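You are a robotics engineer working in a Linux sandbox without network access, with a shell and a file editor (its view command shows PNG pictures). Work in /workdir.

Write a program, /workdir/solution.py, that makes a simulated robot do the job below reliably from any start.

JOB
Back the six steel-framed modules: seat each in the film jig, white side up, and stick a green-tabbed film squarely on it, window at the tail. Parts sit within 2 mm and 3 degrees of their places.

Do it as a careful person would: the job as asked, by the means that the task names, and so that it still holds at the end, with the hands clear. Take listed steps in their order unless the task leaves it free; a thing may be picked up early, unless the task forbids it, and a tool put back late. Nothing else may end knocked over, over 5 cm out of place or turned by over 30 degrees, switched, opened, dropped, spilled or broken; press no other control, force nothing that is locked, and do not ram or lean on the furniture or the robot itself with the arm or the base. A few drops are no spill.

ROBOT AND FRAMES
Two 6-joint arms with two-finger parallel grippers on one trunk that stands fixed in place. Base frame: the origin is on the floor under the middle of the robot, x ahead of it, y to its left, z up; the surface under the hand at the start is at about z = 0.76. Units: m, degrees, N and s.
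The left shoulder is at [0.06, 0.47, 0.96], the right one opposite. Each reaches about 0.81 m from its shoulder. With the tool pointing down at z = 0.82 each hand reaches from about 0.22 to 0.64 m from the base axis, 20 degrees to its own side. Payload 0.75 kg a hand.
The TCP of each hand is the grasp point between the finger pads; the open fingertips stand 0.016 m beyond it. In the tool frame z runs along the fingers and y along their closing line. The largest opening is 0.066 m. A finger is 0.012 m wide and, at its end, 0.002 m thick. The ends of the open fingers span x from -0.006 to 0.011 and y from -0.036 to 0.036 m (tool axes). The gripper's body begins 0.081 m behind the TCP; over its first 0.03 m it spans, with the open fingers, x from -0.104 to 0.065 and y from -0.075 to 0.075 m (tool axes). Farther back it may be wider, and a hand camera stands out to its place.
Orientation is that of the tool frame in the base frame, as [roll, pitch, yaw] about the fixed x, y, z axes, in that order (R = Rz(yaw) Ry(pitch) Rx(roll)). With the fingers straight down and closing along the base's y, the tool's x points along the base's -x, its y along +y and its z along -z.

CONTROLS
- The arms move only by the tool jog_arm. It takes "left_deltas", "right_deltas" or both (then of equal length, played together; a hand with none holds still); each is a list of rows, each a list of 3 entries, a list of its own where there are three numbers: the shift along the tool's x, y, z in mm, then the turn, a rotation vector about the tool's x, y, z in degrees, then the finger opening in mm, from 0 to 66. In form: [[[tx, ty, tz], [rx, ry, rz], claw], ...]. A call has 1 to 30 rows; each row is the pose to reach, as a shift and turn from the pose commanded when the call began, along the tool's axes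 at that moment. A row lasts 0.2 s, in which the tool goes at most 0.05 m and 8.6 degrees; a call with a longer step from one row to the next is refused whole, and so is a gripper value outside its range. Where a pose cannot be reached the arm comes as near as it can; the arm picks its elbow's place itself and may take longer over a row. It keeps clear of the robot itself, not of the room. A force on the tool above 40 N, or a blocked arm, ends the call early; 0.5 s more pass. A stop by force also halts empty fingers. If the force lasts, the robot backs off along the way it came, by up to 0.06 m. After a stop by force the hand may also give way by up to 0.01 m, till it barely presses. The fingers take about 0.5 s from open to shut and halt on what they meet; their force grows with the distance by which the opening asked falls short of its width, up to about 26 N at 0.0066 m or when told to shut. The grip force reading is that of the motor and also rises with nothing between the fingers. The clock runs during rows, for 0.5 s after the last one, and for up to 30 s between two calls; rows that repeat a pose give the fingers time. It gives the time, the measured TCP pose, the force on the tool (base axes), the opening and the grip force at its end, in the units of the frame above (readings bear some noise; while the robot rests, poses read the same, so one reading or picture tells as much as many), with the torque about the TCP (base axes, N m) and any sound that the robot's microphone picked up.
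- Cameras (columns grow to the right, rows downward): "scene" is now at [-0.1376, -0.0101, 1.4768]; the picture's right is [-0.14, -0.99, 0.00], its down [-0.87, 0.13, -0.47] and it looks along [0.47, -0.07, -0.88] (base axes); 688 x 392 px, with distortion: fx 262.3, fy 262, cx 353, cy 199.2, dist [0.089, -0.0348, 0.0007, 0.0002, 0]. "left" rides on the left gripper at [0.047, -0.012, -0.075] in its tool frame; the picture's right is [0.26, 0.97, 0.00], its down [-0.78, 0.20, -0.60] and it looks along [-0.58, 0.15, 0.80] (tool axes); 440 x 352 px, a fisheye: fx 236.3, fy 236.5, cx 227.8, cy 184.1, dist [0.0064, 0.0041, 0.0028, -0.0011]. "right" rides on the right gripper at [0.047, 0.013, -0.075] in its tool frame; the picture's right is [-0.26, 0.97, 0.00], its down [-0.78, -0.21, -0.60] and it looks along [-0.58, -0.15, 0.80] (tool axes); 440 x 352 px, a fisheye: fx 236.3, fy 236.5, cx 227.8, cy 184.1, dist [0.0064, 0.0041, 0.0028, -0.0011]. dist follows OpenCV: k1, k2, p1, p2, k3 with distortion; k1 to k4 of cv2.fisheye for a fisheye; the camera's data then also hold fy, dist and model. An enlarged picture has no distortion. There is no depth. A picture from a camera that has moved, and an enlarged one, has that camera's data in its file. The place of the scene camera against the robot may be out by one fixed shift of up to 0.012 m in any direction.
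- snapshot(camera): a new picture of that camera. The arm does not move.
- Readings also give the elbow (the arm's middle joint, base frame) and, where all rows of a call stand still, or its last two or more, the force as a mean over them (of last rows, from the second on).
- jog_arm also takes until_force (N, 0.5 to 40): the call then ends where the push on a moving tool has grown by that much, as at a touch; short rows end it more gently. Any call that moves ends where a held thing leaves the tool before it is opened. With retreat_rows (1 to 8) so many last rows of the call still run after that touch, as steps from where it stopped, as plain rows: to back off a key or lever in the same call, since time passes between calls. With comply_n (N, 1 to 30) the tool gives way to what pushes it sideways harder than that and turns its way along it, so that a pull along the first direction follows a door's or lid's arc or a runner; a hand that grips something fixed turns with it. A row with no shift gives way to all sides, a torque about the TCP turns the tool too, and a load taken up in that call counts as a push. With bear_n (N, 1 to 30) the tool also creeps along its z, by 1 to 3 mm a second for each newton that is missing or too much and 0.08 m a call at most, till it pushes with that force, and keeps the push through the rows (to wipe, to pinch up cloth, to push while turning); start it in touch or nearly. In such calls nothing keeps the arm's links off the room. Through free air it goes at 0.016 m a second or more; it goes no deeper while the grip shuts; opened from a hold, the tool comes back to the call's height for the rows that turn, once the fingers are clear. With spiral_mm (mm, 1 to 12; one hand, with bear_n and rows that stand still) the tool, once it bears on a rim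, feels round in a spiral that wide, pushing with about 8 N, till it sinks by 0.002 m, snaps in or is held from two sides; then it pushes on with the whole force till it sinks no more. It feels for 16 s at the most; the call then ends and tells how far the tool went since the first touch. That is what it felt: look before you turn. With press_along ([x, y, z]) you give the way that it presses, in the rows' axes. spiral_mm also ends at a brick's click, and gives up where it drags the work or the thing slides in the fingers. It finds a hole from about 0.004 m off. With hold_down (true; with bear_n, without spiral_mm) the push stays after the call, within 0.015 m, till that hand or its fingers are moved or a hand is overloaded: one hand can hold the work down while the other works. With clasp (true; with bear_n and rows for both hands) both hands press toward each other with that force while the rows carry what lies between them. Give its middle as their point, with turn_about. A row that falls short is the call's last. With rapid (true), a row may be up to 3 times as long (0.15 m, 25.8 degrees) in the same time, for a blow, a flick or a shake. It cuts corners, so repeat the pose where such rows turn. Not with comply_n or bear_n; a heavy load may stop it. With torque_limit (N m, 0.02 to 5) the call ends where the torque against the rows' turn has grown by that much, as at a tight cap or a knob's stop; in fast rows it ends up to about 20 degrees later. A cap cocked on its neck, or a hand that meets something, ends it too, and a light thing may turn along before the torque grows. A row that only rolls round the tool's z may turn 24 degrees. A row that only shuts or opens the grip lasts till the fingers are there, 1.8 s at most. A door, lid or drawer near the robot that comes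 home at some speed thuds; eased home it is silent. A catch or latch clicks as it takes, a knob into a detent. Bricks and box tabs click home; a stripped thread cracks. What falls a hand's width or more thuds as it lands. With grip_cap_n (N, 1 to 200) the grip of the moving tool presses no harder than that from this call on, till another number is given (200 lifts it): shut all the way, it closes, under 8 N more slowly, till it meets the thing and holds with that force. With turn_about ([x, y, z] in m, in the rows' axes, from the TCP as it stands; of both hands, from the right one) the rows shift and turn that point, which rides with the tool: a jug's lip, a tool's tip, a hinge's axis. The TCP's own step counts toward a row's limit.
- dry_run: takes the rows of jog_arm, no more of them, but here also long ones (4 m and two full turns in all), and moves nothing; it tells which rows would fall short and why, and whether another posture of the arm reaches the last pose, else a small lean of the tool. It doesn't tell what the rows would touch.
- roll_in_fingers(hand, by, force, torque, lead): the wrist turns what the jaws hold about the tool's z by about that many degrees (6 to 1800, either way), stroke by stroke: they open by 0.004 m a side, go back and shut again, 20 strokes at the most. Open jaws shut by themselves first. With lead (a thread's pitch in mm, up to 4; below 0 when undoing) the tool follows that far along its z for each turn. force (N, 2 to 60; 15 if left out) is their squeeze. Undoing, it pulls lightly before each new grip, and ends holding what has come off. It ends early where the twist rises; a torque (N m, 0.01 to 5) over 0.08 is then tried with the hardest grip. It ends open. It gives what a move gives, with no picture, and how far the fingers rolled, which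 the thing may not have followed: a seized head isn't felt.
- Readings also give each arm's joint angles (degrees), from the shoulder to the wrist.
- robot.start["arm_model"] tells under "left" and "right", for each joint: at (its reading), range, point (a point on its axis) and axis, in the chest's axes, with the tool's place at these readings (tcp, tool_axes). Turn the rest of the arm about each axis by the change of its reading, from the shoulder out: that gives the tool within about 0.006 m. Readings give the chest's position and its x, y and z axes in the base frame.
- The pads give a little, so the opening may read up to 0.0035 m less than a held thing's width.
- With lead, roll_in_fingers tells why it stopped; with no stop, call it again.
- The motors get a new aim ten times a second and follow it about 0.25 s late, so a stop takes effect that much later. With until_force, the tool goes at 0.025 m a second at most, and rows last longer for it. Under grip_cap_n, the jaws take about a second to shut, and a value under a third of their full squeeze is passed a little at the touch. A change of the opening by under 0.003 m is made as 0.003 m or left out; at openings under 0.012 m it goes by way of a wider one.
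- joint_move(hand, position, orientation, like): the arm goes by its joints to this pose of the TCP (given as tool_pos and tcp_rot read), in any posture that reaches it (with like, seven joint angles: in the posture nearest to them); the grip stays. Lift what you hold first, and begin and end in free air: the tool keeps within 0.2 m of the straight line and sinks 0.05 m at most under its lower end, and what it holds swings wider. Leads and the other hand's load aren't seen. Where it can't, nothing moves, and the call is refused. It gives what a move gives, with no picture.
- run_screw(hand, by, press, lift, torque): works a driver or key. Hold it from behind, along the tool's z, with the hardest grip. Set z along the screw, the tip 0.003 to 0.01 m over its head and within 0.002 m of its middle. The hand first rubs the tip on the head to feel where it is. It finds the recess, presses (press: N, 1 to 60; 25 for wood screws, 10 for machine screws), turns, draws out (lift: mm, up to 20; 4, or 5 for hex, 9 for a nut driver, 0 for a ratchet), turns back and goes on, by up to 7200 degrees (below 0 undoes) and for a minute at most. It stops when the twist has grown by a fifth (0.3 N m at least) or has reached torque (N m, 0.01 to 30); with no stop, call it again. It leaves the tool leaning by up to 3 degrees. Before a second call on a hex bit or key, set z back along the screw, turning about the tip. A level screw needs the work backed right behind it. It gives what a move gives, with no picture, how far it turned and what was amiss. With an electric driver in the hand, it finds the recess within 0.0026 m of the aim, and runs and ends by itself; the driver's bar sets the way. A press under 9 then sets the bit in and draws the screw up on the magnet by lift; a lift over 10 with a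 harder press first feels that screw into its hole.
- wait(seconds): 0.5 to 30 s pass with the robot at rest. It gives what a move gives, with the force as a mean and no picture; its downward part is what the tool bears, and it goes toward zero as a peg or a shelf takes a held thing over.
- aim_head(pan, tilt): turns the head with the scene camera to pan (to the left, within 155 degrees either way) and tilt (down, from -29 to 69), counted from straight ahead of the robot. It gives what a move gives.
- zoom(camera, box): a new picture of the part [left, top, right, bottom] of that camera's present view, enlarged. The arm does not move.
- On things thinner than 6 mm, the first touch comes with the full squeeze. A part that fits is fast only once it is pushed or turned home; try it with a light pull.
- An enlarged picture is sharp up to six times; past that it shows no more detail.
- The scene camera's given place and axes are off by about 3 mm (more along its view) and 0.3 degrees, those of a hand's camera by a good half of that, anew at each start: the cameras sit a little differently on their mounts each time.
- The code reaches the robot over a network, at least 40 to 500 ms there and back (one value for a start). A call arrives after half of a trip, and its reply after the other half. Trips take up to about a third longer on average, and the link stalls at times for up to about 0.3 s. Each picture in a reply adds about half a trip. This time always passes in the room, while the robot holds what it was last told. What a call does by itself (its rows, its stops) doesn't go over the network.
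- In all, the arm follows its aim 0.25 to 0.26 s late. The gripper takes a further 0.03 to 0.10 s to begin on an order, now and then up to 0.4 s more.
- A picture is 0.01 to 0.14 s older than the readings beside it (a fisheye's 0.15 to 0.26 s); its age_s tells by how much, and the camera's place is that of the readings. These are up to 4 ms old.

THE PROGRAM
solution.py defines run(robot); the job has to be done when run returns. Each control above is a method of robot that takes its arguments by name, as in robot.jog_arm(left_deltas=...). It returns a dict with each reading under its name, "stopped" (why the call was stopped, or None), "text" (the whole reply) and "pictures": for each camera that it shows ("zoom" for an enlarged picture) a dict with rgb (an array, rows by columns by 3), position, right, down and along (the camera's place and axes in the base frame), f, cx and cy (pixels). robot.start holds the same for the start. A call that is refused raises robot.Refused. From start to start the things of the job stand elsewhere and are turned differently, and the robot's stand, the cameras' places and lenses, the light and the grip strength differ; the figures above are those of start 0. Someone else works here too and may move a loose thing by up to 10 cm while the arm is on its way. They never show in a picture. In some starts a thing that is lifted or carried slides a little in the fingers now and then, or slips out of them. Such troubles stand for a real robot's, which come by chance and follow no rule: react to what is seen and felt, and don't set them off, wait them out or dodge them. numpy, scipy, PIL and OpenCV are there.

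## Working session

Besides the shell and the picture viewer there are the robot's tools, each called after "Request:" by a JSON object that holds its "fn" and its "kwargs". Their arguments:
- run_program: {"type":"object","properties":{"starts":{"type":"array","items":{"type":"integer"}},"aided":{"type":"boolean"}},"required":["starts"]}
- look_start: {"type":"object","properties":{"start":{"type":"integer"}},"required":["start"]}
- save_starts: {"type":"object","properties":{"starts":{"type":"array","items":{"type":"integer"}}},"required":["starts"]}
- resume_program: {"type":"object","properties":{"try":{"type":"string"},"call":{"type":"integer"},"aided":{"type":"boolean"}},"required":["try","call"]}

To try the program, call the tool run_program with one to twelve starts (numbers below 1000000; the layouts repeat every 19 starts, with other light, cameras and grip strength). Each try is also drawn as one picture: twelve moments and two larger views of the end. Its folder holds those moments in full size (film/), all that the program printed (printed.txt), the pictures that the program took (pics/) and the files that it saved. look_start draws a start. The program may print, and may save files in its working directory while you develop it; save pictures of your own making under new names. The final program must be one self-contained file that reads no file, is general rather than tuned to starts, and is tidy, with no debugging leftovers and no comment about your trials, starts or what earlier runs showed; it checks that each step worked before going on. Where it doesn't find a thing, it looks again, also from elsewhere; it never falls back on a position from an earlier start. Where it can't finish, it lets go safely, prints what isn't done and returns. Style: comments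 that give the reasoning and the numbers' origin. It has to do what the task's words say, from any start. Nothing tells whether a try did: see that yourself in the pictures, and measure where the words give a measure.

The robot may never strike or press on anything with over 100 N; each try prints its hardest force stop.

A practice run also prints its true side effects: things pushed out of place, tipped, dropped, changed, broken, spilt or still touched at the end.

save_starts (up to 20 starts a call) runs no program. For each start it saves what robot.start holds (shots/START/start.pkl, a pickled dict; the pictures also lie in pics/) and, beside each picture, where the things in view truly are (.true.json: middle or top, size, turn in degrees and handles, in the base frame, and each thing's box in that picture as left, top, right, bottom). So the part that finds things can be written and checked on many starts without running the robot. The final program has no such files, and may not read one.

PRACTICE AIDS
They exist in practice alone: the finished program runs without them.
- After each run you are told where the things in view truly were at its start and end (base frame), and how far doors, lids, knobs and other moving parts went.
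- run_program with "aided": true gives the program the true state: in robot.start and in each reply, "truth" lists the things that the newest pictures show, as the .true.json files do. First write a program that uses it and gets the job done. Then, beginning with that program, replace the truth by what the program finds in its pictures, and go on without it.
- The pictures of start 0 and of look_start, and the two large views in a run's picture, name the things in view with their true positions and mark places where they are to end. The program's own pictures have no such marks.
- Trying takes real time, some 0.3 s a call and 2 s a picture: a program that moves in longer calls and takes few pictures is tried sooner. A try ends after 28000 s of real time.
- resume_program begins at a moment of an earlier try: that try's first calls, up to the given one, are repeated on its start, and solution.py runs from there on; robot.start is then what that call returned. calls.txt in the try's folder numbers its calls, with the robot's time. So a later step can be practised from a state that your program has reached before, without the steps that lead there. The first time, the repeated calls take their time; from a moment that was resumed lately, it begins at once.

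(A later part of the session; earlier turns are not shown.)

```bash
cd /workdir && ls && wc -l src/* && cat build.sh && cat src/8_job.py
```

```text
__pycache__
build.sh
dev
old
pics
runs
shots
solution.py
src
start0
v
   96 src/1_geometry.py
  321 src/2_shapes.py
  207 src/3_vision.py
  326 src/4_arm.py
  151 src/5_survey.py
  375 src/6_plan.py
  288 src/7_hand.py
  148 src/8_job.py
 1912 total
#!/bin/bash
# usage: build.sh [dev [steps]]
cd /workdir
cat src/[0-9]_*.py > solution.py
if [ "$1" = dev ]; then cat dev/hooks.py >> solution.py; echo "STEPS=${2:-999}" >> solution.py; fi
python3 -m py_compile solution.py && wc solution.py
# ---------------------------------------------------------------- the job

class Job:
    # The job takes 12 to 20 hops and 6 presses; the rest is for what slips or is moved.
    MOST_STEPS, MOST_SURVEYS = 70, 30

    def __init__(self, robot):
        self.robot, self.bench, self.overview = robot, Bench(), Overview(robot)
        self.planner = Planner(self.bench)
        self.hands = self.planner.arms = [Hand(robot, side, self.planner)
                                          for side in ("left", "right")]
        self.steps, self.working, self.origin, self.tools = 0, None, None, []

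    def run(self):
        self.park()
        if not self.overview.find_jig():
            print("Not done: the jig was not found, so no module is backed.")
            return
        self.bench.set_jig(self.overview.jig, self.overview.tall)
        for _ in range(self.MOST_SURVEYS):
            try:
                self.survey()
                if not (self.undone() and (self.work() or self.search_by_hand() and self.work())):
                    break
            except (Trouble, self.robot.Refused) as trouble:
                print(f"{trouble}; looking again")
                self.recover()
        self.park()
        print("Not done: " + ", ".join(self.undone()) if self.undone()
              else "All six modules are seated and backed.")

    def undone(self):
        lacks = ["has no module", "has no film"]
        return [f"nest {nest + 1} {lacks[level]}" for nest, level in enumerate(self.bench.levels())
                if level < 2] + [f"the film in nest {film.nest + 1} is not pressed on"
                                 for film in self.unpressed()]

    def unpressed(self):
        return [film for film in self.bench.seated(FILM) if not film.pressed]

    def park(self, but=None):
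        for hand in self.hands:
            if hand is not but:
                hand.park()

    def use(self, hand):
        """Only one hand is over the bench at a time."""
        self.park(but=hand)
        self.working = hand
        return hand

    def survey(self):
        """Finds the parts anew with the head's camera, which also has the last word on what is
        seated. A hidden module stays, unless its pedestal shows or it is found to lie askew."""
        self.park()
        bench, sure, hidden = self.bench, [], []
        view = self.overview.look_at_jig(bench.jig)
        for nest in range(len(NESTS)):
            seat = bench.seat(nest)
            known = {part.kind: part for part in bench.parts if part.nest == nest}
            module, film = (known.get(kind, Part(kind, seat, nest)) for kind in KINDS)
            if MODULE in known and lies_at(view, FILM, seat):
                sure += [module, film]
            elif lies_at(view, MODULE, seat):
                sure.append(module)
            elif MODULE in known and view.share("orange", apply(seat, ring(24, 12, -3) * MM)) < 0.2:
                hidden.append(module)

        def with_hidden(parts):
            return parts + [module for module in hidden if not any(
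                part.kind is MODULE and norm(part.tab - module.tab) < 12 * MM for part in parts)]

        parts, views = self.overview.find_parts(
            sure, lambda parts: len(with_hidden(parts)) >= 2 * len(NESTS), bench.bars)
        bench.parts = with_hidden(parts)
        films = [part for part in bench.loose() if part.kind is FILM]
        liner = self.overview.find_liner(films) if films and bench.liner is None else None
        if liner is not None:
            # A film that runs under a clamp bar is made out better once the bars are known.
            bench.set_liner(liner)
            return self.survey()
        bench.rest_parts(view.camera[:3, 3])
        bench.note_pads(views)

    def search_by_hand(self):
        """Looks for missing parts from elsewhere: with a hand's camera, from 0.1 m over the row.
        Tells whether one turned up."""
        bench, count = self.bench, len(self.bench.parts)
        for y in range(-360, 361, 90) if count < 2 * len(NESTS) else ():
            points = apply(bench.jig, np.array(grid((-60, 0), (y, y), 80, 20)) * MM)
            hand, tool = self.planner.best_pointing(self.hands, points, MODULE.fingers)
            hand.claw, self.tools = FULL_OPENING, []
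            self.use(hand).go(tool)
            view = hand.view_of(*(bench.jig @ pose((x * MM, (y + aside) * MM, 0))
                                  for x in (-80, 80) for aside in (-80, 80)))
            bench.parts += parts_in(view, lambda tab: apart(pose(tab), tool) < 0.14, bench.parts)
            if len(bench.parts) > count:
                return True
        return False

    def work(self):
        """Goes on as long as there is something to do, and tells whether there was."""
        for hand in self.hands:
            if not hand.calibrated:
                self.use(hand).prepare()
        before = self.steps
        while self.steps < self.MOST_STEPS and self.step():
            self.steps += 1
        return self.steps > before

    def step(self):
        for film in self.unpressed():
            middle = apply(self.bench.seat(film.nest), [(-1 * MM, 0, 5 * MM)])
            hand, tool = self.planner.best_pointing(self.hands, middle, finger_points((0,)))
            self.tools = [tool]
            self.use(hand).press_on(film, tool)
            return True
        hop = self.planner.next_hop()
        if hop is not None:
            self.move(*hop)
        return hop is not None

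    def move(self, start, place):
        _, hand, grasp = self.planner.best_grasp(start, place)
        self.origin, self.tools = start.held, [start.held @ grasp, place.held @ grasp]
        if self.use(hand).pick(start, grasp):
            hand.put(place)
        else:
            self.planner.failures += self.tools

    def recover(self):
        """Puts down what the hand holds, and lifts the hand clear."""
        hand = self.working
        if hand is None or hand.parked:
            return
        self.planner.failures += self.tools
        try:
            hand.rise(30)
            if hand.part:
                hand.put_aside(self.origin)
        except (Trouble, self.robot.Refused):
            hand.grip(FULL_OPENING)
            hand.part = hand.held = None
            hand.rise(30)


def run(robot):
    Job(robot).run()
```

```bash
cd /workdir && cat src/7_hand.py && cat dev/hooks.py dev/s.sh
```

```text
# ---------------------------------------------------------------- handling the parts

class Hand(Arm):
    """An arm at work on the bench. Each approach ends with looks from close by, so that the
    last centimetres are measured from the thing itself and the arm's errors drop out."""

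    # So many pixels of the jig's outline, four posts or so, fix the hand's place on their own.
    ENOUGH = 300

    def __init__(self, robot, side, planner):
        super().__init__(robot, side)
        self.planner, self.bench = planner, planner.bench
        # Before its own shoulder, a hand is out of the other's way and hides nothing of the job.
        self.home = pose((0.3, np.sign(self.linkage.shoulder[1]) * 0.45, 1.03)) @ DOWN
        self.parked = self.calibrated = False
        # The part in the fingers, and its pose in the tool's axes.
        self.part = self.held = None

    def _read(self, reply):
        super()._read(reply)
        if "left the tool" in (reply.get("stopped") or ""):
            self.part = self.held = None

    def go(self, goal):
        """Travels clear of all things, with what the fingers hold."""
        heights = self.bench.heights(self.bench.others(self.part))
        points = finger_points((self.opening, self.claw))
        if self.part:
            points = np.vstack([points, apply(self.held, self.part.kind.points)])
        self.parked = False
        self.travel(goal, lambda tools: heights.lack_on_way(tools, points))

    def rise(self, height_mm):
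        self.line(raised(self.pose, height_mm * MM))

    def park(self):
        if not self.parked:
            if self.command is not None:
                self.go(self.deviation.true(self.linkage.angles(self.home)))
            self.set_command(self.home)
            self.parked = True

    def view_of(self, *poses):
        """A picture of parts at these poses and of 15 mm round them, the fingers marked."""
        view = self.look(np.vstack([apply(T, ring(52, 42) * MM) for T in poses]))
        self.hide_fingers(view)
        return view

    def prepare(self):
        """Over the jig, whose pale plate sets off the black fingers, the camera's mount is
        measured and the arm's deviation, up to 3 cm, is seen for the first time."""
        self.claw = FULL_OPENING
        for height in (50, 70, 90):
            points = apply(self.bench.jig, np.array(grid((-75, 0), (-50, 50), height, 25)) * MM)
            self.go(self.planner.best_pointing([self], points, MODULE.fingers)[1])
            view = self.look(apply(self.bench.jig, np.array(rectangle(*PLATE)) * MM))
            self.calibrated = self.calibrate(view)
            self.hide_fingers(view)
            if self.sight_jig(view, 32) > self.ENOUGH and self.calibrated:
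                return
        raise Trouble(f"the {self.side} hand's camera does not find the jig and the fingers")

    def sight_jig(self, view, reach_mm):
        """Corrects the arm's deviation by the jig, as far as the parts leave it in sight.
        Gives the length of outline that was used."""
        jig, hidden = self.bench.jig, view.hidden.copy()
        view.hide(solids_of(part for part in self.bench.parts if apart(part.pose, jig) < 0.25))
        doubt = self.expect(jig, spread(0.1, 0.05))
        start = view.search(JIG, shifts(jig, reach_mm * MM, 2 * MM), doubt)
        fit = max((view.fit(JIG, T, jig, doubt) for T in (jig, start)), key=lambda fit: fit.length)
        view.hidden = hidden
        # A short piece of outline may fit in a wrong place; it counts only if it fits well.
        if fit.share < 0.35 or (fit.length < self.ENOUGH and (fit.share < 0.6 or fit.length < 60)):
            return 0
        self.orient(view, fit, jig, spread(0.1, 0.05))
        if self.part:
            self.part.pose = self.pose @ self.held
        return fit.length

    def sight_nest(self, seat, tool):
        """Goes to this pose over a seat, with the deviation there known. At the jig's far rim
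        the camera looks mostly past it, so the hand then backs off till the nest is in sight."""
        back = -tool[:3, 0] * (1, 1, 0) / norm(tool[:2, 0])
        for away in (0, 45 * MM, 90 * MM):
            self.go(pose(away * back) @ tool)
            view = self.view_of(seat, pose(away * back) @ seat)
            if self.part:
                self.sight_held(view)
            if self.sight_jig(view, 10) > self.ENOUGH:
                break
        else:
            raise Trouble("the jig is not in sight")
        if away:
            self.go(tool)

    def sight(self, view, part, learn=False):
        """Measures a part that lies within 14 mm of its supposed pose. The first sight of it
        also corrects the arm's deviation, unless the part seems to have been moved."""
        shape, known = part.kind.shape, spread(3, (2, 2, 1))
        doubt = self.expect(part.pose, known)
        start = view.search(shape, shifts(part.pose, 14 * MM, 2 * MM, (-8, -4, 0, 4, 8)),
                            spread(1.5, 2))
        fit = max((view.fit(shape, T, part.pose, 4 * doubt) for T in (part.pose, start)),
                  key=lambda fit: fit.share)
        if fit.share < 0.4 or view.match(shape, fit.pose[None])[0] < 0.2:
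            raise Trouble(f"a {part.kind.name} is not where it was seen")
        moved = twist_between(part.pose, fit.pose)
        likely = moved @ inverse(doubt) @ moved < 25
        part.pose = self.orient(view, fit, part.pose, known) if learn and likely else fit.pose

    def sight_held(self, view):
        """Measures the part in the fingers: it can slide between them and swing about their
        closing line, and hardly do else."""
        kind, expected = self.part.kind, self.pose @ self.held
        carry = adjoint(inverse(self.held) @ pose(TIP))
        play = carry @ spread((3, 1, 3), (3, 6, 1.5)) @ carry.T
        fit = max((view.fit(kind.shape, T, expected, play)
                   for T in (expected, view.search(kind.shape, expected[None], play))),
                  key=lambda fit: fit.share)
        if abs(self.opening - kind.width) > 4 or fit.share < 0.35:
            raise Trouble(f"the {kind.name} is not in the fingers as it should be")
        self.part.pose, self.held = fit.pose, inverse(self.pose) @ fit.pose

    def usable(self, part, tools, costs, allowance, share=1.0, least=0.0):
        """The cheapest of these poses of the tool, or None. It is raised by a share of the height
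        that it lacks, and at least by so much."""
        heights, fingers = self.bench.heights(self.bench.others(part)), part.kind.fingers
        costs = costs + self.planner.tool_costs(self, tools, heights, fingers, allowance)
        tool = tools[costs.argmin()]
        lift = max(least, share * heights.lack(tool, fingers))
        return raised(tool, lift) if costs.min() < np.inf else None

    def pick(self, start, grasp):
        """Takes the part, and tells whether it did; seen from close by, the grasp may not suit."""
        part, kind = start.part, start.part.kind
        self.claw = kind.opening
        # Backed off like this, the camera has the whole part in sight past the fingers.
        self.go(raised(start.held @ grasp @ pose((0, 0, -20 * MM)), 28 * MM))
        for first in (True, False):
            self.sight(self.view_of(part.pose), part, learn=first)
            # The fingertips had better rest lightly on what is in the way than grip too high.
            tool = self.usable(part, (part.pose @ start.lean @ grasp)[None], 0, kind.slack + MM, 0.5)
            if tool is None:
                self.rise(20)
                return False
            # From here the fingertips are still 6 mm over a film's tab.
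            self.settle(pose(19 * MM * part.pose[:3, 2]) @ tool)
        self.descend(tool)
        self.part, self.held = part, inverse(self.pose) @ part.pose @ start.lean
        part.nest, part.pressed = None, False
        self.grip(kind.squeeze)
        if start.slide is not None:
            drawn = pose(start.slide) @ self.pose
            for _ in range(2):
                self.line(drawn, touching=True)
        self.lift()
        self.sight_held(self.view_of(self.pose @ self.held))
        return True

    def descend(self, tool):
        """Tells whether the hand got down. Friction may stop it short once, a post does twice."""
        for _ in range(2):
            self.line(tool, touching=True)
            if self.miss(tool)[2] < 3 * MM:
                return True
        return False

    def lift(self):
        """A trial of 12 mm pulls with some 15 N at most. What does not come is let go again."""
        down = self.pose
        self.line(raised(down, 12 * MM), touching=True)
        if self.miss(down)[2] < 4.5 * MM:
            self.bench.stuck.append(self.part.tab)
            self.descend(down)
            raise Trouble(f"a {self.let_go().kind.name} is held fast")
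        self.rise(15)

    def release_pose(self, place, least=0.0):
        """Where the tool lets go of the part, as it now sits in the fingers."""
        leans = [(np.eye(4), 0)] + (LEANS[self.part.kind] if place.nest is not None else [])
        leans, costs = map(np.array, zip(*leans))
        tool = self.usable(self.part, place.pose @ leans @ inverse(self.held), costs,
                           Planner.DROP + 2 * MM, least=least)
        if tool is None:
            raise Trouble(f"the {self.part.kind.name} can't be put down as it is held")
        return tool

    def aligned(self, goal, within):
        """Whether all of the held part is so near its goal sideways, and within 3.5 mm in height."""
        points = apply(self.held, self.part.kind.points)
        miss = apply(self.pose, points) - apply(goal, points)
        return norm(miss[:, :2]).max() < within and np.abs(miss[:, 2]).max() < 3.5 * MM

    def align(self, place, goal, within):
        """Brings the tool to goal() and looks, till a look confirms it; tells whether one did.
        Each trim leaves some 0.7 mm at random, so it is repeated till one turns out well."""
        for slack in (1, 1, 1.2, 1.4, 1.7):
            target = goal()
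            for _ in range(6):
                if self.aligned(target, 0.75 * slack * within):
                    break
                self.line(target)
                self.rest()
            view = self.view_of(place.pose, self.pose @ self.held)
            self.sight_held(view)
            self.sight_jig(view, 4)
            if self.aligned(goal(), slack * within):
                return True
        return False

    def put(self, place):
        """Puts the part down. One that is only put aside may lie anyhow, since it is measured
        again when it is taken."""
        kind, over = self.part.kind, raised(self.release_pose(place), 35 * MM)
        for_good = place.nest is not None and place.level == KINDS.index(kind)
        if place.nest is None:
            self.go(over)
        else:
            self.sight_nest(place.pose, over)
        if for_good and kind is FILM:
            # The glue holds at the first touch, and a held film that meets a post swings aside.
            # So it is aligned just over the posts, 4.2 mm high here, and settles between them
            # when the fingers open. They leave it 0.75 mm each way.
            if not self.align(place, lambda: self.release_pose(place, 8.5 * MM), 0.9 * MM):
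                raise Trouble("the film does not get square over its module")
        else:
            for _ in range(4):
                # From 13 mm up a part is still 6 mm over the posts, whose lead-ins take 2.5 mm
                # of error. If it lands on one all the same, the hand goes back up and aims anew.
                self.align(place, lambda: raised(self.release_pose(place), 13 * MM),
                           (4 if place.nest is None else 1.5) * MM)
                if self.descend(raised(self.release_pose(place), -1 * MM)) or place.nest is None:
                    break
        part = self.let_go()
        part.pose = place.pose
        self.sight_at(part)
        if for_good:
            self.check(part, place.nest)

    def put_aside(self, origin):
        """Puts what the fingers hold down on the nearest free spot, or else where it came from."""
        kind = self.part.kind
        spots = [origin] + [T for T in self.bench.spots[kind]
                            if set(self.bench.overlapping(kind, T)) <= {self.part}]
        tools = np.array(spots) @ inverse(self.held)
        costs = apart(tools, self.pose) / 0.03 + norm(twist_between(self.pose, tools)[:, 3:]) / 0.3
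        tool = self.usable(self.part, tools, costs + 10 * (np.arange(len(spots)) == 0), Planner.DROP)
        tool = raised(tools[0], 3 * MM) if tool is None else tool
        self.go(raised(tool, 25 * MM))
        self.descend(tool)
        self.let_go()

    def let_go(self):
        part = self.part
        self.grip(part.kind.opening)
        self.part = self.held = None
        self.line(raised(self.pose, 12 * MM), touching=True)
        self.rise(25)
        return part

    def sight_at(self, part):
        view = self.view_of(part.pose)
        self.sight_jig(view, 4)
        self.sight(view, part)

    def check(self, part, nest):
        """A part counts as seated if it lies well within the 2 mm and 3 degrees allowed."""
        miss = twist_between(self.bench.seat(nest), part.pose)
        if (norm(miss[:2]) > 1.7 * MM or miss[2] > 1.5 * MM or norm(miss[3:5]) > 2.5 * DEG
                or abs(miss[5]) > 1.5 * DEG):
            raise Trouble(f"the {part.kind.name} in nest {nest + 1} does not seem to be seated")
        part.nest = nest

    def press_on(self, film, tool):
        """Presses the film on with shut fingers, in the middle, where the pedestal backs it."""
        seat = self.bench.seat(film.nest)
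        self.claw = 0
        self.sight_nest(seat, raised(tool, 30 * MM))
        self.settle(raised(tool, 5 * MM))
        self.line(raised(tool, -6 * MM), touching=True)
        self.press(10)
        self.claw = FILM.opening
        self.rise(35)
        film.pressed = True
        self.sight_at(film)
        self.check(film, film.nest)



# ---- DEV ONLY
import pickle, time, traceback
np.set_printoptions(linewidth=220,precision=1,suppress=True)
def tw(t): return np.r_[t[:3]*1000,t[3:]/DEG]
def pp(T): return np.r_[T[:3,3]*1000,Rotation.from_matrix(T[:3,:3]).as_euler('xyz',degrees=True)]
LOG=open('log.txt','w'); NOW=[0.0]; N=[0]; TRUTH={}
def log(*a):
    print(f'{NOW[0]:6.1f}',*a,file=LOG,flush=True)
def draw(view,items,scale=2):
    im=cv2.resize(np.clip(view.rgb,0,255).astype(np.uint8)[:,:,::-1],None,fx=scale,fy=scale,interpolation=cv2.INTER_CUBIC)
    h=cv2.resize(view.hidden,None,fx=scale,fy=scale,interpolation=cv2.INTER_NEAREST)>0; im[h,0]=np.minimum(im[h,0].astype(int)+40,255)
    for shape,T in items:
        i,px,n,sp=view._silhouette(shape,T)
        if len(i)==0: continue
        d,ok=view._edges(px,apply(T,shape.points[i])[:,2],n,shape.colour[i],2.5)
        for u,o,dd in zip(px,ok,d): cv2.circle(im,tuple(np.round((u+.5)*scale-.5).astype(int)),1 if scale>1 else 0,((0,255,0) if abs(dd)<1 else (0,255,255)) if o else (255,0,255),-1)
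    return im
def save(v,items,name):
    N[0]+=1; cv2.imwrite(f'o{N[0]:03d}_{name}.jpg',draw(v,items),[cv2.IMWRITE_JPEG_QUALITY,80]); return f'o{N[0]:03d}'
def wrap(cls,name):
    def deco(f):
        old=getattr(cls,name); setattr(cls,name,lambda self,*a,**k: f(old,self,*a,**k))
    return deco
FITS=[]; TOUCH=[False]
@wrap(Arm,'press')
def _(old,self,n):
    TOUCH[0]=True; old(self,n); TOUCH[0]=False
_lies=lies_at
def lies_at(view,kind,T):
    FITS.clear(); r=_lies(view,kind,T); sh,f=bestfit()
    if f.share>.3: log('     lies',kind.name,r,'%.2f m%.2f'%(f.share,view.match(sh,f.pose[None])[0]),tw(twist_between(T,f.pose)))
    return r
@wrap(View,'fit')
def _(old,self,shape,*a,**k):
    r=old(self,shape,*a,**k); FITS.append((shape,r)); return r
def bestfit(key='share'):
    shape,f=max(FITS,key=lambda x:getattr(x[1],key)); return shape,f
@wrap(Arm,'_read')
def _(old,self,reply):
    old(self,reply); NOW[0]=reply['time_s']
@wrap(Arm,'_jog')
def _(old,self,commands):
    q0,c0=self.angles,self.command
    try:
        old(self,commands)
        with open('jogs.pkl','ab') as f: pickle.dump((self.side,q0,c0,np.array(commands),self.angles,self.part.kind.name if self.part else None,self.lags.copy(),TOUCH[0],list(self.reply[self.side+'_force']),NOW[0]),f)
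    except Trouble:
        log('   STOP',self.reply['stopped'],'DRY',DRY[0][:300]); raise
    if 'reach' in self.reply['text']: log('   REACH',[l for l in self.reply['text'].split('\n') if 'reach' in l])
    snd=[v for k,v in self.reply.items() if 'sound' in k or 'heard' in k]
    if snd and snd[0]: log('   sound',snd)
@wrap(Arm,'line')
def _(old,self,goal,touching=False):
    TOUCH[0]=touching; old(self,goal,touching); TOUCH[0]=False; m=(apply(self.pose,TIP)-apply(goal,TIP))*1000
    log('      line','T' if touching else ' ',m,'turn %.1f'%(norm(twist_between(goal,self.pose)[3:])/DEG),'F',np.array(self.reply[self.side+'_force']))
@wrap(Arm,'travel')
def _(old,self,goal,lack):
    old(self,goal,lack); log('      travel',self.side,pp(goal),(apply(self.pose,TIP)-apply(goal,TIP))*1000,'q',self.angles/DEG)
@wrap(Arm,'grip')
def _(old,self,claw):
    old(self,claw); log('      grip',claw,'%.1f'%self.opening,self.reply[self.side+'_grip_force'],'F',np.array(self.reply[self.side+'_force']))
@wrap(Arm,'calibrate')
def _(old,self,view):
    FITS.clear(); r=old(self,view); sh,f=bestfit(); log('   calibrate',self.side,'%.2f'%f.share,tw(twist_between(self.given_mount,self.mount)),save(view,[(sh,self.pose)],'cal')); return r
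@wrap(Hand,'sight_jig')
def _(old,self,view,reach):
    FITS.clear(); P=self.pose; r=old(self,view,reach); sh,f=bestfit('length')
    log('    jig',r>0,'%.2f %d'%(f.share,f.length),'tip moved',(apply(self.pose,TIP)-apply(P,TIP))*1000,tw(twist_between(P,self.pose))[3:],
        save(view,[(JIG,self.bench.jig if r else f.pose)]+([(self.part.kind.shape,self.part.pose)] if self.part else []),'jig')); return r
@wrap(Hand,'sight')
def _(old,self,view,part,learn=False):
    FITS.clear(); P=self.pose; cam=view.camera; T=part.pose
    try: old(self,view,part,learn)
    finally:
        sh,f=bestfit(); Q=view.camera@inverse(cam)@f.pose
        log('    sight',part.kind.name,'%.2f %d m%.2f'%(f.share,f.length,view.match(sh,Q[None])[0]),'off',tw(twist_between(T,f.pose)),'now',pp(Q),'tip moved',(apply(self.pose,TIP)-apply(P,TIP))*1000,save(view,[(sh,Q)],'see'))
@wrap(Hand,'sight_held')
def _(old,self,view):
    FITS.clear(); G=self.held
    try: old(self,view)
    finally:
        sh,f=bestfit(); log('    held','%.2f %d m%.2f'%(f.share,f.length,view.match(sh,f.pose[None])[0]),'w %.1f'%self.opening,self.reply[self.side+'_grip_force'],'slip',tw(twist_between(self.pose@G,f.pose)),save(view,[(sh,f.pose)],'held') if f.share<0.55 or norm(twist_between(self.pose@G,f.pose)[:3])>.002 else '')
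@wrap(Hand,'check')
def _(old,self,part,nest):
    m=tw(twist_between(self.bench.seat(nest),part.pose))
    try: old(self,part,nest)
    except Trouble: log('  CHECK',False,m); raise
    log('  CHECK',True,m)
@wrap(Hand,'pick')
def _(old,self,start,grasp):
    log(' pick',self.side,start.part.kind.name,pp(start.held),'tilt %.0f x %.0f'%(np.degrees(np.arcsin(grasp[2,0])),apply(grasp,TIP)[0]*1000),'' if start.slide is None else 'slide %s'%(start.slide[:2]*1000),'lean' if start.leaning else ''); r=old(self,start,grasp)
    if not r: log('  PICK GIVEN UP')
    return r
@wrap(Hand,'put')
def _(old,self,place):
    log(' put',place.nest,place.level,pp(place.held)); return old(self,place)
@wrap(Hand,'align')
def _(old,self,place,goal,within):
    r=old(self,place,goal,within); log('   ALIGN',r,tw(twist_between(goal()@self.held,self.pose@self.held)),'h %.1f'%(((self.pose@self.held)[2,3]-place.pose[2,3])*1000)); return r
@wrap(Hand,'press_on')
def _(old,self,film,tool):
    log(' press',self.side,film.nest,pp(tool)); return old(self,film,tool)
@wrap(Job,'survey')
def _(old,self):
    t=time.process_time(); old(self); log('SURVEY',len(self.bench.parts),self.bench.levels(),'spots',[len(s) for s in self.bench.spots.values()],'cpu %.1f'%(time.process_time()-t),'jig',pp(self.bench.jig),'tall',[p*1000 for p in self.overview.tall])
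    for p in self.bench.loose(): log('     ',p.kind.name,pp(p.pose))
@wrap(Overview,'find_liner')
def _(old,self,films):
    FITS.clear(); r=old(self,films); sh,f=bestfit(); log('LINER',r is not None,'%.2f'%f.share,pp(inverse(self.jig)@f.pose)); return r
@wrap(Overview,'find_parts')
def _(old,self,known,enough,bars):
    parts,views=old(self,known,enough,bars)
    for v in views[:4]: save(v,[(p.kind.shape,p.pose) for p in parts],'survey')
    return parts,views
@wrap(Job,'search_by_hand')
def _(old,self):
    log('HANDSEARCH'); r=old(self); log('HANDSEARCH',r,[(p.kind.name,pp(p.pose)) for p in self.bench.loose()]); return r
@wrap(Job,'recover')
def _(old,self):
    log('TROUBLE',traceback.format_exc().strip().split('\n')[-1]); old(self)
@wrap(Job,'step')
def _(old,self):
    if self.steps>=STEPS: return False
    return old(self)
_run=run
DRY=['']
class Spy:
    def __init__(s,r): s.r=r
    def __getattr__(s,n): return getattr(s.r,n)
    def dry_run(s,**k):
        r=s.r.dry_run(**k); DRY[0]=r['text']; return r
def run(robot):
    robot=Spy(robot); Job.MOST_SURVEYS=12
    try: _run(robot)
    finally: log('END cpu %.0f'%time.process_time())
#!/bin/bash
# compact story of a run
python3 - "$@" <<'P'
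import sys,re
for run in sys.argv[1:]:
    out=[]
    for l in open(f'/workdir/runs/{run}/log.txt'):
        w=l.replace('[',' ').replace(']',' ').split()
        if len(w)<2: continue
        t=int(float(w[0]))
        if w[1]=='pick': out.append(f"\n{t} {w[2][0].upper()}{w[3][0]}({float(w[4]):.0f},{float(w[5]):.0f},{float(w[6]):.0f})t{w[11]}"+(f"x{w[13]}" if w[3]=='module' else '')+(' slide' if 'slide' in l else '')+(' lean' if 'lean' in l else ''))
        elif w[1]=='put': out.append(f">{w[2]}"+('b' if w[2]!='None' and w[3]=='0' and 'f(' in out[-1] else '')+('~' if abs(float(w[7]))+abs(float(w[8]))>1 and w[2]!='None' else ''))
        elif w[1]=='CHECK': out.append('ok' if w[2]=='True' else 'BAD('+','.join(w[3:])+')')
        elif w[1]=='press': out.append('P')
        elif w[1]=='PICK': out.append('GIVEUP')
        elif w[1]=='TROUBLE': out.append(f'\n{t} !! '+l.split(':',1)[1].strip()[:70])
        elif w[1]=='SURVEY': out.append(f"\n{t} SURVEY {w[2]} {''.join(w[3:9])}")
        elif w[1]=='END': out.append(f'\n{t} END')
    s=' '.join(out)
    s=re.sub(r'ok( P ok)? \n(?=\d+ [LR])',r'ok | ',s)
    print('==',run,s)
P
```

```bash
cd /workdir && ./build.sh dev && cat src/4_arm.py
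```

```text
  2049  12283 102235 solution.py
# ---------------------------------------------------------------- the arms

class Linkage:
    """An arm's geometry. Its six angles are the heading of the arm's plane, the upper arm's
    slope, the elbow's bend, and the wrist's roll, pitch and roll."""

    AXES = np.array([(0, 0, 1), (0, -1, 0), (0, 1, 0), (1, 0, 0), (0, 1, 0), (1, 0, 0)])
    # The joints' ranges less a margin; the pitch keeps 20 degrees off the wrist's singularity.
    LOW = np.array([-120, 9.0, 10, -160, 20, -170]) * DEG
    HIGH = np.array([120, 150, 150, 160, 120, 170]) * DEG

    def __init__(self, start, side):
        model = start["arm_model"][side]
        chest = from_axes(start["chest position"], start["chest axes"])
        joints = apply(chest, [*model["point"], model["tcp"]])[[1, 3, 5, 7]]
        self.shoulder = joints[0]
        self.upper, self.fore, self.hand = norm(np.diff(joints, axis=0))

    def frames(self, angles):
        """The frame after each joint, and the tool's."""
        links = [self.shoulder] + [(length, 0, 0) for length in (0, self.upper, self.fore, 0, 0)]
        steps = [pose(link, angles[..., i, None] * self.AXES[i]) for i, link in enumerate(links)]
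        steps.append(pose((self.hand, 0, 0), (0, np.pi / 2, 0)))
        return list(itertools.accumulate(steps, np.matmul))

    def tool(self, angles):
        return self.frames(angles)[-1]

    def jacobian(self, angles):
        """The tool's twist per turn of each joint."""
        *frames, tool = self.frames(angles)
        return np.array([adjoint(inverse(tool) @ frame)[:, 3:] @ axis
                         for frame, axis in zip(frames, self.AXES)]).T

    def angles(self, tool):
        """The angles for poses of the tool; out of reach they leave the arm straight."""
        wrist = tool[..., :3, 3] - self.hand * tool[..., :3, 2] - self.shoulder
        (x, y, z), a, b = np.moveaxis(wrist, -1, 0), self.upper, self.fore
        heading = np.arctan2(y, x)
        bend = np.arccos(np.clip((norm(wrist) ** 2 - a * a - b * b) / (2 * a * b), -1, 1))
        slope = np.arctan2(z, np.hypot(x, y)) + np.arctan2(b * np.sin(bend), a + b * np.cos(bend))
        m = (pose(turn=np.multiply.outer(slope - bend, (0, 1, 0)))
             @ pose(turn=np.multiply.outer(-heading, (0, 0, 1)))
             @ tool @ pose(turn=(0, -np.pi / 2, 0)))
        return np.stack([heading, slope, bend, np.arctan2(m[..., 1, 0], -m[..., 2, 0]),
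                         np.arccos(np.clip(m[..., 0, 0], -1, 1)),
                         np.arctan2(m[..., 0, 1], m[..., 0, 2])], axis=-1)

    def room(self, angles):
        """How far the joint nearest to its limit is from it."""
        return np.minimum(angles - self.LOW, self.HIGH - angles).min(axis=-1)


class Deviation:
    """A Kalman filter for how far the true hand lies from its reading. Its states are an offset
    in each joint, the sag of shoulder and elbow, a shift of the base, and a twist of the tool
    that holds only nearby. Their spreads add up to the "some mm and 2 to 6 degrees" given."""

    NEARBY = spread(2.0, 0.6)

    def __init__(self, linkage):
        self.linkage, self.last = linkage, None
        self.state = np.zeros(17)
        self.covariance = np.zeros((17, 17))
        self.covariance[:11, :11] = np.diag(np.r_[[1.0 * DEG] * 3, [2.5 * DEG] * 3,
                                                  [1.0 * DEG] * 2, [7 * MM] * 3] ** 2)
        self.covariance[11:, 11:] = self.NEARBY

    @staticmethod
    def _levers(angles):
        """The load on shoulder and elbow, as a share of that on a level arm."""
        upper, fore = np.cos(angles[..., 1]), np.cos(angles[..., 1] - angles[..., 2])
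        return np.stack([(upper + fore) / 2, fore], axis=-1)

    def _offsets(self, angles):
        return self.state[:6] + self._levers(angles) * self.state[6:8] @ np.eye(6)[1:3]

    def _effect(self, angles):
        """The tool's twist per unit of each state."""
        joints = self.linkage.jacobian(angles)
        shift = np.vstack([self.linkage.tool(angles)[:3, :3].T, np.zeros((3, 3))])
        return np.hstack([joints, joints[:, 1:3] * self._levers(angles), shift, np.eye(6)])

    def true(self, angles):
        tool = self.linkage.tool(angles + self._offsets(angles))
        return pose(self.state[8:11]) @ twisted(tool, self.state[11:])

    def angles(self, true):
        """The angles that are read where the tool truly has this pose."""
        tool = pose(-self.state[8:11]) @ true @ inverse(twisted(np.eye(4), self.state[11:]))
        angles = self.linkage.angles(tool)
        return angles - self._offsets(angles - self._offsets(angles))

    def doubt(self, angles):
        """Lets the nearby part fade with the way gone, and gives the covariance of the twist."""
        tool = self.linkage.tool(angles)
        if self.last is not None:
            step = twist_between(self.last, tool)
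            kept = np.exp(-norm(step[:3]) / 0.3 - norm(step[3:]) / 1.0 - 0.003)
            fade = np.r_[np.ones(11), np.full(6, kept)]
            self.state *= fade
            self.covariance *= np.outer(fade, fade)
            self.covariance[11:, 11:] += (1 - kept ** 2) * self.NEARBY
        self.last = tool
        effect = self._effect(angles)
        return effect @ self.covariance @ effect.T

    def learn(self, angles, seen, covariance):
        effect = self._effect(angles)
        gain = self.covariance @ effect.T @ inverse(effect @ self.covariance @ effect.T + covariance)
        self.state = self.state + gain @ twist_between(self.true(angles), seen)
        self.covariance = self.covariance - gain @ effect @ self.covariance


class Arm:
    """Moves one arm to true poses. Friction makes each joint trail its command by a lag that
    depends on the way it turns, so commands lead by that lag, which is learnt as the arm goes."""

    # Lags as measured in free air at half a metre's reach, turning down and turning up.
    LAGS = np.array([[-0.16, 0.38, -0.72, -0.12, -0.17, -0.15],
                     [0.14, 2.0, -0.02, 0.12, 0.17, 0.15]]) * DEG
    # Errors under these are left alone; they move the fingertips by 0.3 mm or so.
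    CLOSE = np.array([0.04, 0.04, 0.06, 0.1, 0.1, 0.2]) * DEG
    # What a short move may leave wrong, in the base's axes: the fingertips' shift, then turn.
    LEEWAY = np.array([0.3 * MM, 0.3 * MM, 2.5 * MM, 1.0 * DEG, 1.0 * DEG, 0.5 * DEG])
    # N m per radian of lag, from the force read while pressing on the jig.
    STIFFNESS = np.array([255, 290, 255, 100, 100, 100])

    def __init__(self, robot, side):
        self.robot, self.side = robot, side
        self.linkage = Linkage(robot.start, side)
        self.deviation = Deviation(self.linkage)
        self.lags, self.lags_seen = self.LAGS.copy(), np.full((2, 6), 3.0)
        self.claw, self.command, self.doubt = FULL_OPENING, None, None
        self._read(robot.start)
        self.whole = robot.start["pictures"][side]
        self.mount = self.given_mount = inverse(self.reading) @ camera_of(self.whole)

    def _read(self, reply):
        turn = Rotation.from_euler("xyz", reply[self.side + "_tcp_rot"], degrees=True)
        self.reading = pose(reply[self.side + "_tool_pos"], turn.as_rotvec())
        self.opening = reply[self.side + "_gripper_width"] / MM
        self.reply = reply

    @property
    def angles(self):
        return self.linkage.angles(self.reading)

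    @property
    def pose(self):
        return self.deviation.true(self.angles)

    def room_at(self, true):
        return self.linkage.room(self.deviation.angles(true))

    def set_command(self, reading):
        """An absolute move. Jogs are relative to the command, which this makes known."""
        turn = Rotation.from_matrix(reading[:3, :3]).as_euler("xyz", degrees=True)
        self._read(self.robot.joint_move(
            hand=self.side, position=reading[:3, 3].tolist(), orientation=turn.tolist(),
            like=self.reply[self.side + "_joint angles"]))
        self.command = self.linkage.angles(reading)

    def _rows_needed(self, path, shift_mm, turn_deg):
        """For each leg of a path of joint angles, its length in rows of this size."""
        poses = self.linkage.tool(path)
        steps = twist_between(poses[:-1], poses[1:])
        return np.maximum(norm(steps[:, :3]) / (shift_mm * MM),
                          norm(steps[:, 3:]) / (turn_deg * DEG))

    def _jog(self, commands):
        """Sends joint commands as rows: 30 to a call, none over 50 mm or 8.6 degrees.
        A row that fell short would leave the command unknown, so each call is tried dry first."""
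        path = np.vstack([self.command, commands])
        counts = self._rows_needed(path, 46, 8).astype(int) + 1
        commands = np.vstack([np.linspace(a, b, count + 1)[1:]
                              for a, b, count in zip(path, path[1:], counts)])
        for call in np.array_split(commands, np.ceil(len(commands) / 30)):
            steps = twist_between(self.linkage.tool(self.command), self.linkage.tool(call))
            rows = {self.side + "_deltas": [
                [(step[:3] / MM).tolist(), (step[3:] / DEG).tolist(), float(self.claw)]
                for step in steps]}
            if "fall short" in self.robot.dry_run(**rows)["text"]:
                raise Trouble(f"the way is out of the {self.side} hand's reach")
            self._read(self.robot.jog_arm(**rows))
            self.command = call[-1]
            if self.reply["stopped"]:
                self.command = self.angles
                raise Trouble(self.reply["stopped"])
            if np.abs(self.command - self.angles).max() > 5 * DEG:
                raise Trouble(f"the {self.side} arm does not follow its command")

    def _load(self, angles):
        """Factors on the lags: the shoulder's grow with the hand's distance from it."""
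        reach, factors = apart(self.linkage.tool(angles), pose(self.linkage.shoulder)), np.ones((2, 6))
        factors[:, 1] = reach / 0.5, (reach + 0.125) / 0.625
        return factors

    def _follow(self, path, learn=True):
        """Goes through these joint angles, a row each, and rests for two rows. A joint that
        is to stay put is led midway between its lags, where friction holds it best."""
        at, ways, commands = self.angles, np.zeros(6), []
        for angles in np.clip(path, Linkage.LOW - 0.5 * DEG, Linkage.HIGH + 3 * DEG):
            step = np.where(np.abs(angles - at) > self.CLOSE, angles - at, 0)
            at, ways = at + step, np.where(step == 0, ways, np.sign(step))
            down, up = self.lags * self._load(angles)
            commands.append(at + (up + down) / 2 + ways * (up - down) / 2)
        self._jog(commands + commands[-1:] * 2)
        if learn:
            # A running mean over the last dozen moves or so.
            shown = ways == [[-1], [1]]
            self.lags_seen = np.minimum(self.lags_seen + shown, 12)
            miss = (self.command - self.angles) / self._load(at) - self.lags
            self.lags += shown * np.clip(miss, -0.8 * DEG, 0.8 * DEG) / self.lags_seen

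    def _aim(self, goal):
        """The joint angles for a true pose close by. The joints come to rest in steps of some
        0.6 degrees, up to 5 mm at the fingertips. So shoulder, elbow and forearm stay put
        where the other joints can make up for them within the leeway."""
        exact, options = self.deviation.angles(goal), []
        effect = (np.kron(np.eye(2), goal[:3, :3]) @ adjoint(pose(-TIP))
                  @ self.linkage.jacobian(exact) / self.LEEWAY[:, None])
        for choice in itertools.product((False, True), repeat=3):
            moving = np.array([True, *choice, True, True])
            change = np.where(moving, 0, self.angles - exact)
            change[moving] = np.linalg.lstsq(effect[:, moving], -effect @ change, rcond=None)[0]
            options.append((norm(effect @ change) ** 2 + np.dot(choice, (1, 1.5, 0.3)), change))
        return exact + min(options, key=lambda option: option[0])[1]

    def line(self, goal, touching=False):
        """Moves straight to the true pose: at 40 mm a second, or at 15 where it may touch.
        Up to 40 mm, turning the joints evenly is straight enough."""
        start = self.pose
        twist = twist_between(start, goal)
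        count = int(max(norm(twist[:3]) / ((3 if touching else 8) * MM),
                        norm(twist[3:]) / (4 * DEG))) + 1
        shares = np.arange(1, count + 1)[:, None] / count
        path = (self.angles + shares * (self._aim(goal) - self.angles) if norm(twist[:3]) < 40 * MM
                else self.deviation.angles(twisted(start, shares * twist)))
        self._follow(path, learn=not touching)

    def miss(self, goal):
        return apply(self.pose, TIP) - apply(goal, TIP)

    def settle(self, goal, touching=False):
        """Moves straight to the true pose, and corrects twice what friction or a touch left
        over. The joints' steps allow about 1.5 mm sideways and 4 mm in height."""
        for _ in range(3):
            miss, turn = self.miss(goal), norm(twist_between(self.pose, goal)[3:])
            if norm(miss[:2]) < 1.5 * MM and abs(miss[2]) < 4 * MM and turn < 1.5 * DEG:
                return
            self.line(goal, touching)
        if norm(self.miss(goal)) > 9 * MM:
            raise Trouble(f"the {self.side} hand does not get to its place")

    def travel(self, goal, lack):
        """Goes by the joints, lifted on the way by the height that lack(poses) asks for."""
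        start, end = self.angles, self.deviation.angles(goal)
        poses = self.deviation.true(np.linspace(start, end, 41))
        # The lift falls off gently to either side of where it is needed.
        way = np.r_[0, np.cumsum(apart(poses[:-1], poses[1:]))]
        lift = (lack(poses) - 0.3 * np.maximum(np.abs(way - way[:, None]) - 20 * MM, 0)).max(axis=1)
        path = np.vstack([start, self.deviation.angles(raised(poses, np.maximum(lift, 0))), end])
        rows = np.r_[0, np.cumsum(self._rows_needed(path, 26, 6.5) + 1e-6)]
        # It starts and stops gently, and is at 130 mm a second half way.
        at = rows[-1] * (1 - np.cos(np.linspace(0, np.pi, int(1.57 * rows[-1]) + 3)[1:])) / 2
        self._follow(np.transpose([np.interp(at, rows, joint) for joint in path.T]))

    def rest(self):
        """Takes the lead off shoulder and elbow, where one that stuck might still break loose."""
        angles, command = self.angles, self.command.copy()
        command[1:3] = (angles + (self.lags * self._load(angles)).mean(axis=0))[1:3]
        if np.abs(command - self.command).max() > 0.3 * DEG:
            self._jog([command] * 2)

    def grip(self, claw):
        """Five rows outlast the fingers' delay and their half second of travel."""
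        self.claw = claw
        self._jog([self.command] * 5)

    def press(self, newtons):
        """Pushes the fingertips straight down for a second, by the lags that this force takes."""
        force = self.pose[:3, :3].T @ (0, 0, -newtons)
        lags = self.linkage.jacobian(self.angles).T @ np.r_[force, np.cross(TIP, force)]
        shares = [0.25, 0.5, 0.75] + [1] * 6 + [0.5, 0]
        self._jog(self.command + np.outer(shares, lags / self.STIFFNESS))

    def look(self, points):
        """A picture of these points from the hand, with its camera where it is believed to be.
        The box stays within 35 degrees of the fingertips, where the camera sees past the hand."""
        left, top, right, bottom = window(self.whole, apply(inverse(self.pose @ self.mount), points))
        frame = [int(v) for v in np.clip([left, top, right, bottom], (60, 0, 300, 170),
                                         (160, 60, 400, 260))]
        view = View(self.robot.zoom(camera=self.side, box=frame)["pictures"]["zoom"])
        self.reading = view.camera @ inverse(self.given_mount)
        self.doubt = self.deviation.doubt(self.angles)
        view.camera = self.pose @ self.mount
        return view

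    def hide_fingers(self, view):
        view.hide(apply(self.pose, solid) for solid in finger_solids(self.opening))

    def calibrate(self, view):
        """The camera sits some 2 mm off its given place; the fingertips show by how much."""
        fit = view.fit(fingertips_shape(self.opening), self.pose, self.pose, spread(3, 0.1), 16)
        if fit.share > 0.5:
            self.mount = inverse(fit.pose) @ view.camera
            view.camera = self.pose @ self.mount
        return fit.share > 0.5

    def expect(self, T, covariance):
        """The covariance of where a thing will seem to be, given the doubt about the hand."""
        carry = adjoint(inverse(T) @ self.pose)
        return covariance + carry @ self.doubt @ carry.T

    def orient(self, view, fit, T, covariance):
        """Learns from a thing that is known to be at T, and gives its pose as seen after that."""
        seen = inverse(view.camera) @ fit.pose
        carry = adjoint(inverse(self.pose) @ fit.pose)
        blur = inverse(fit.information + inverse(spread(100, 30)))
        self.deviation.learn(self.angles, T @ inverse(fit.pose) @ self.pose,
                             carry @ (covariance + blur) @ carry.T)
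        view.camera = self.pose @ self.mount
        return view.camera @ seen
```

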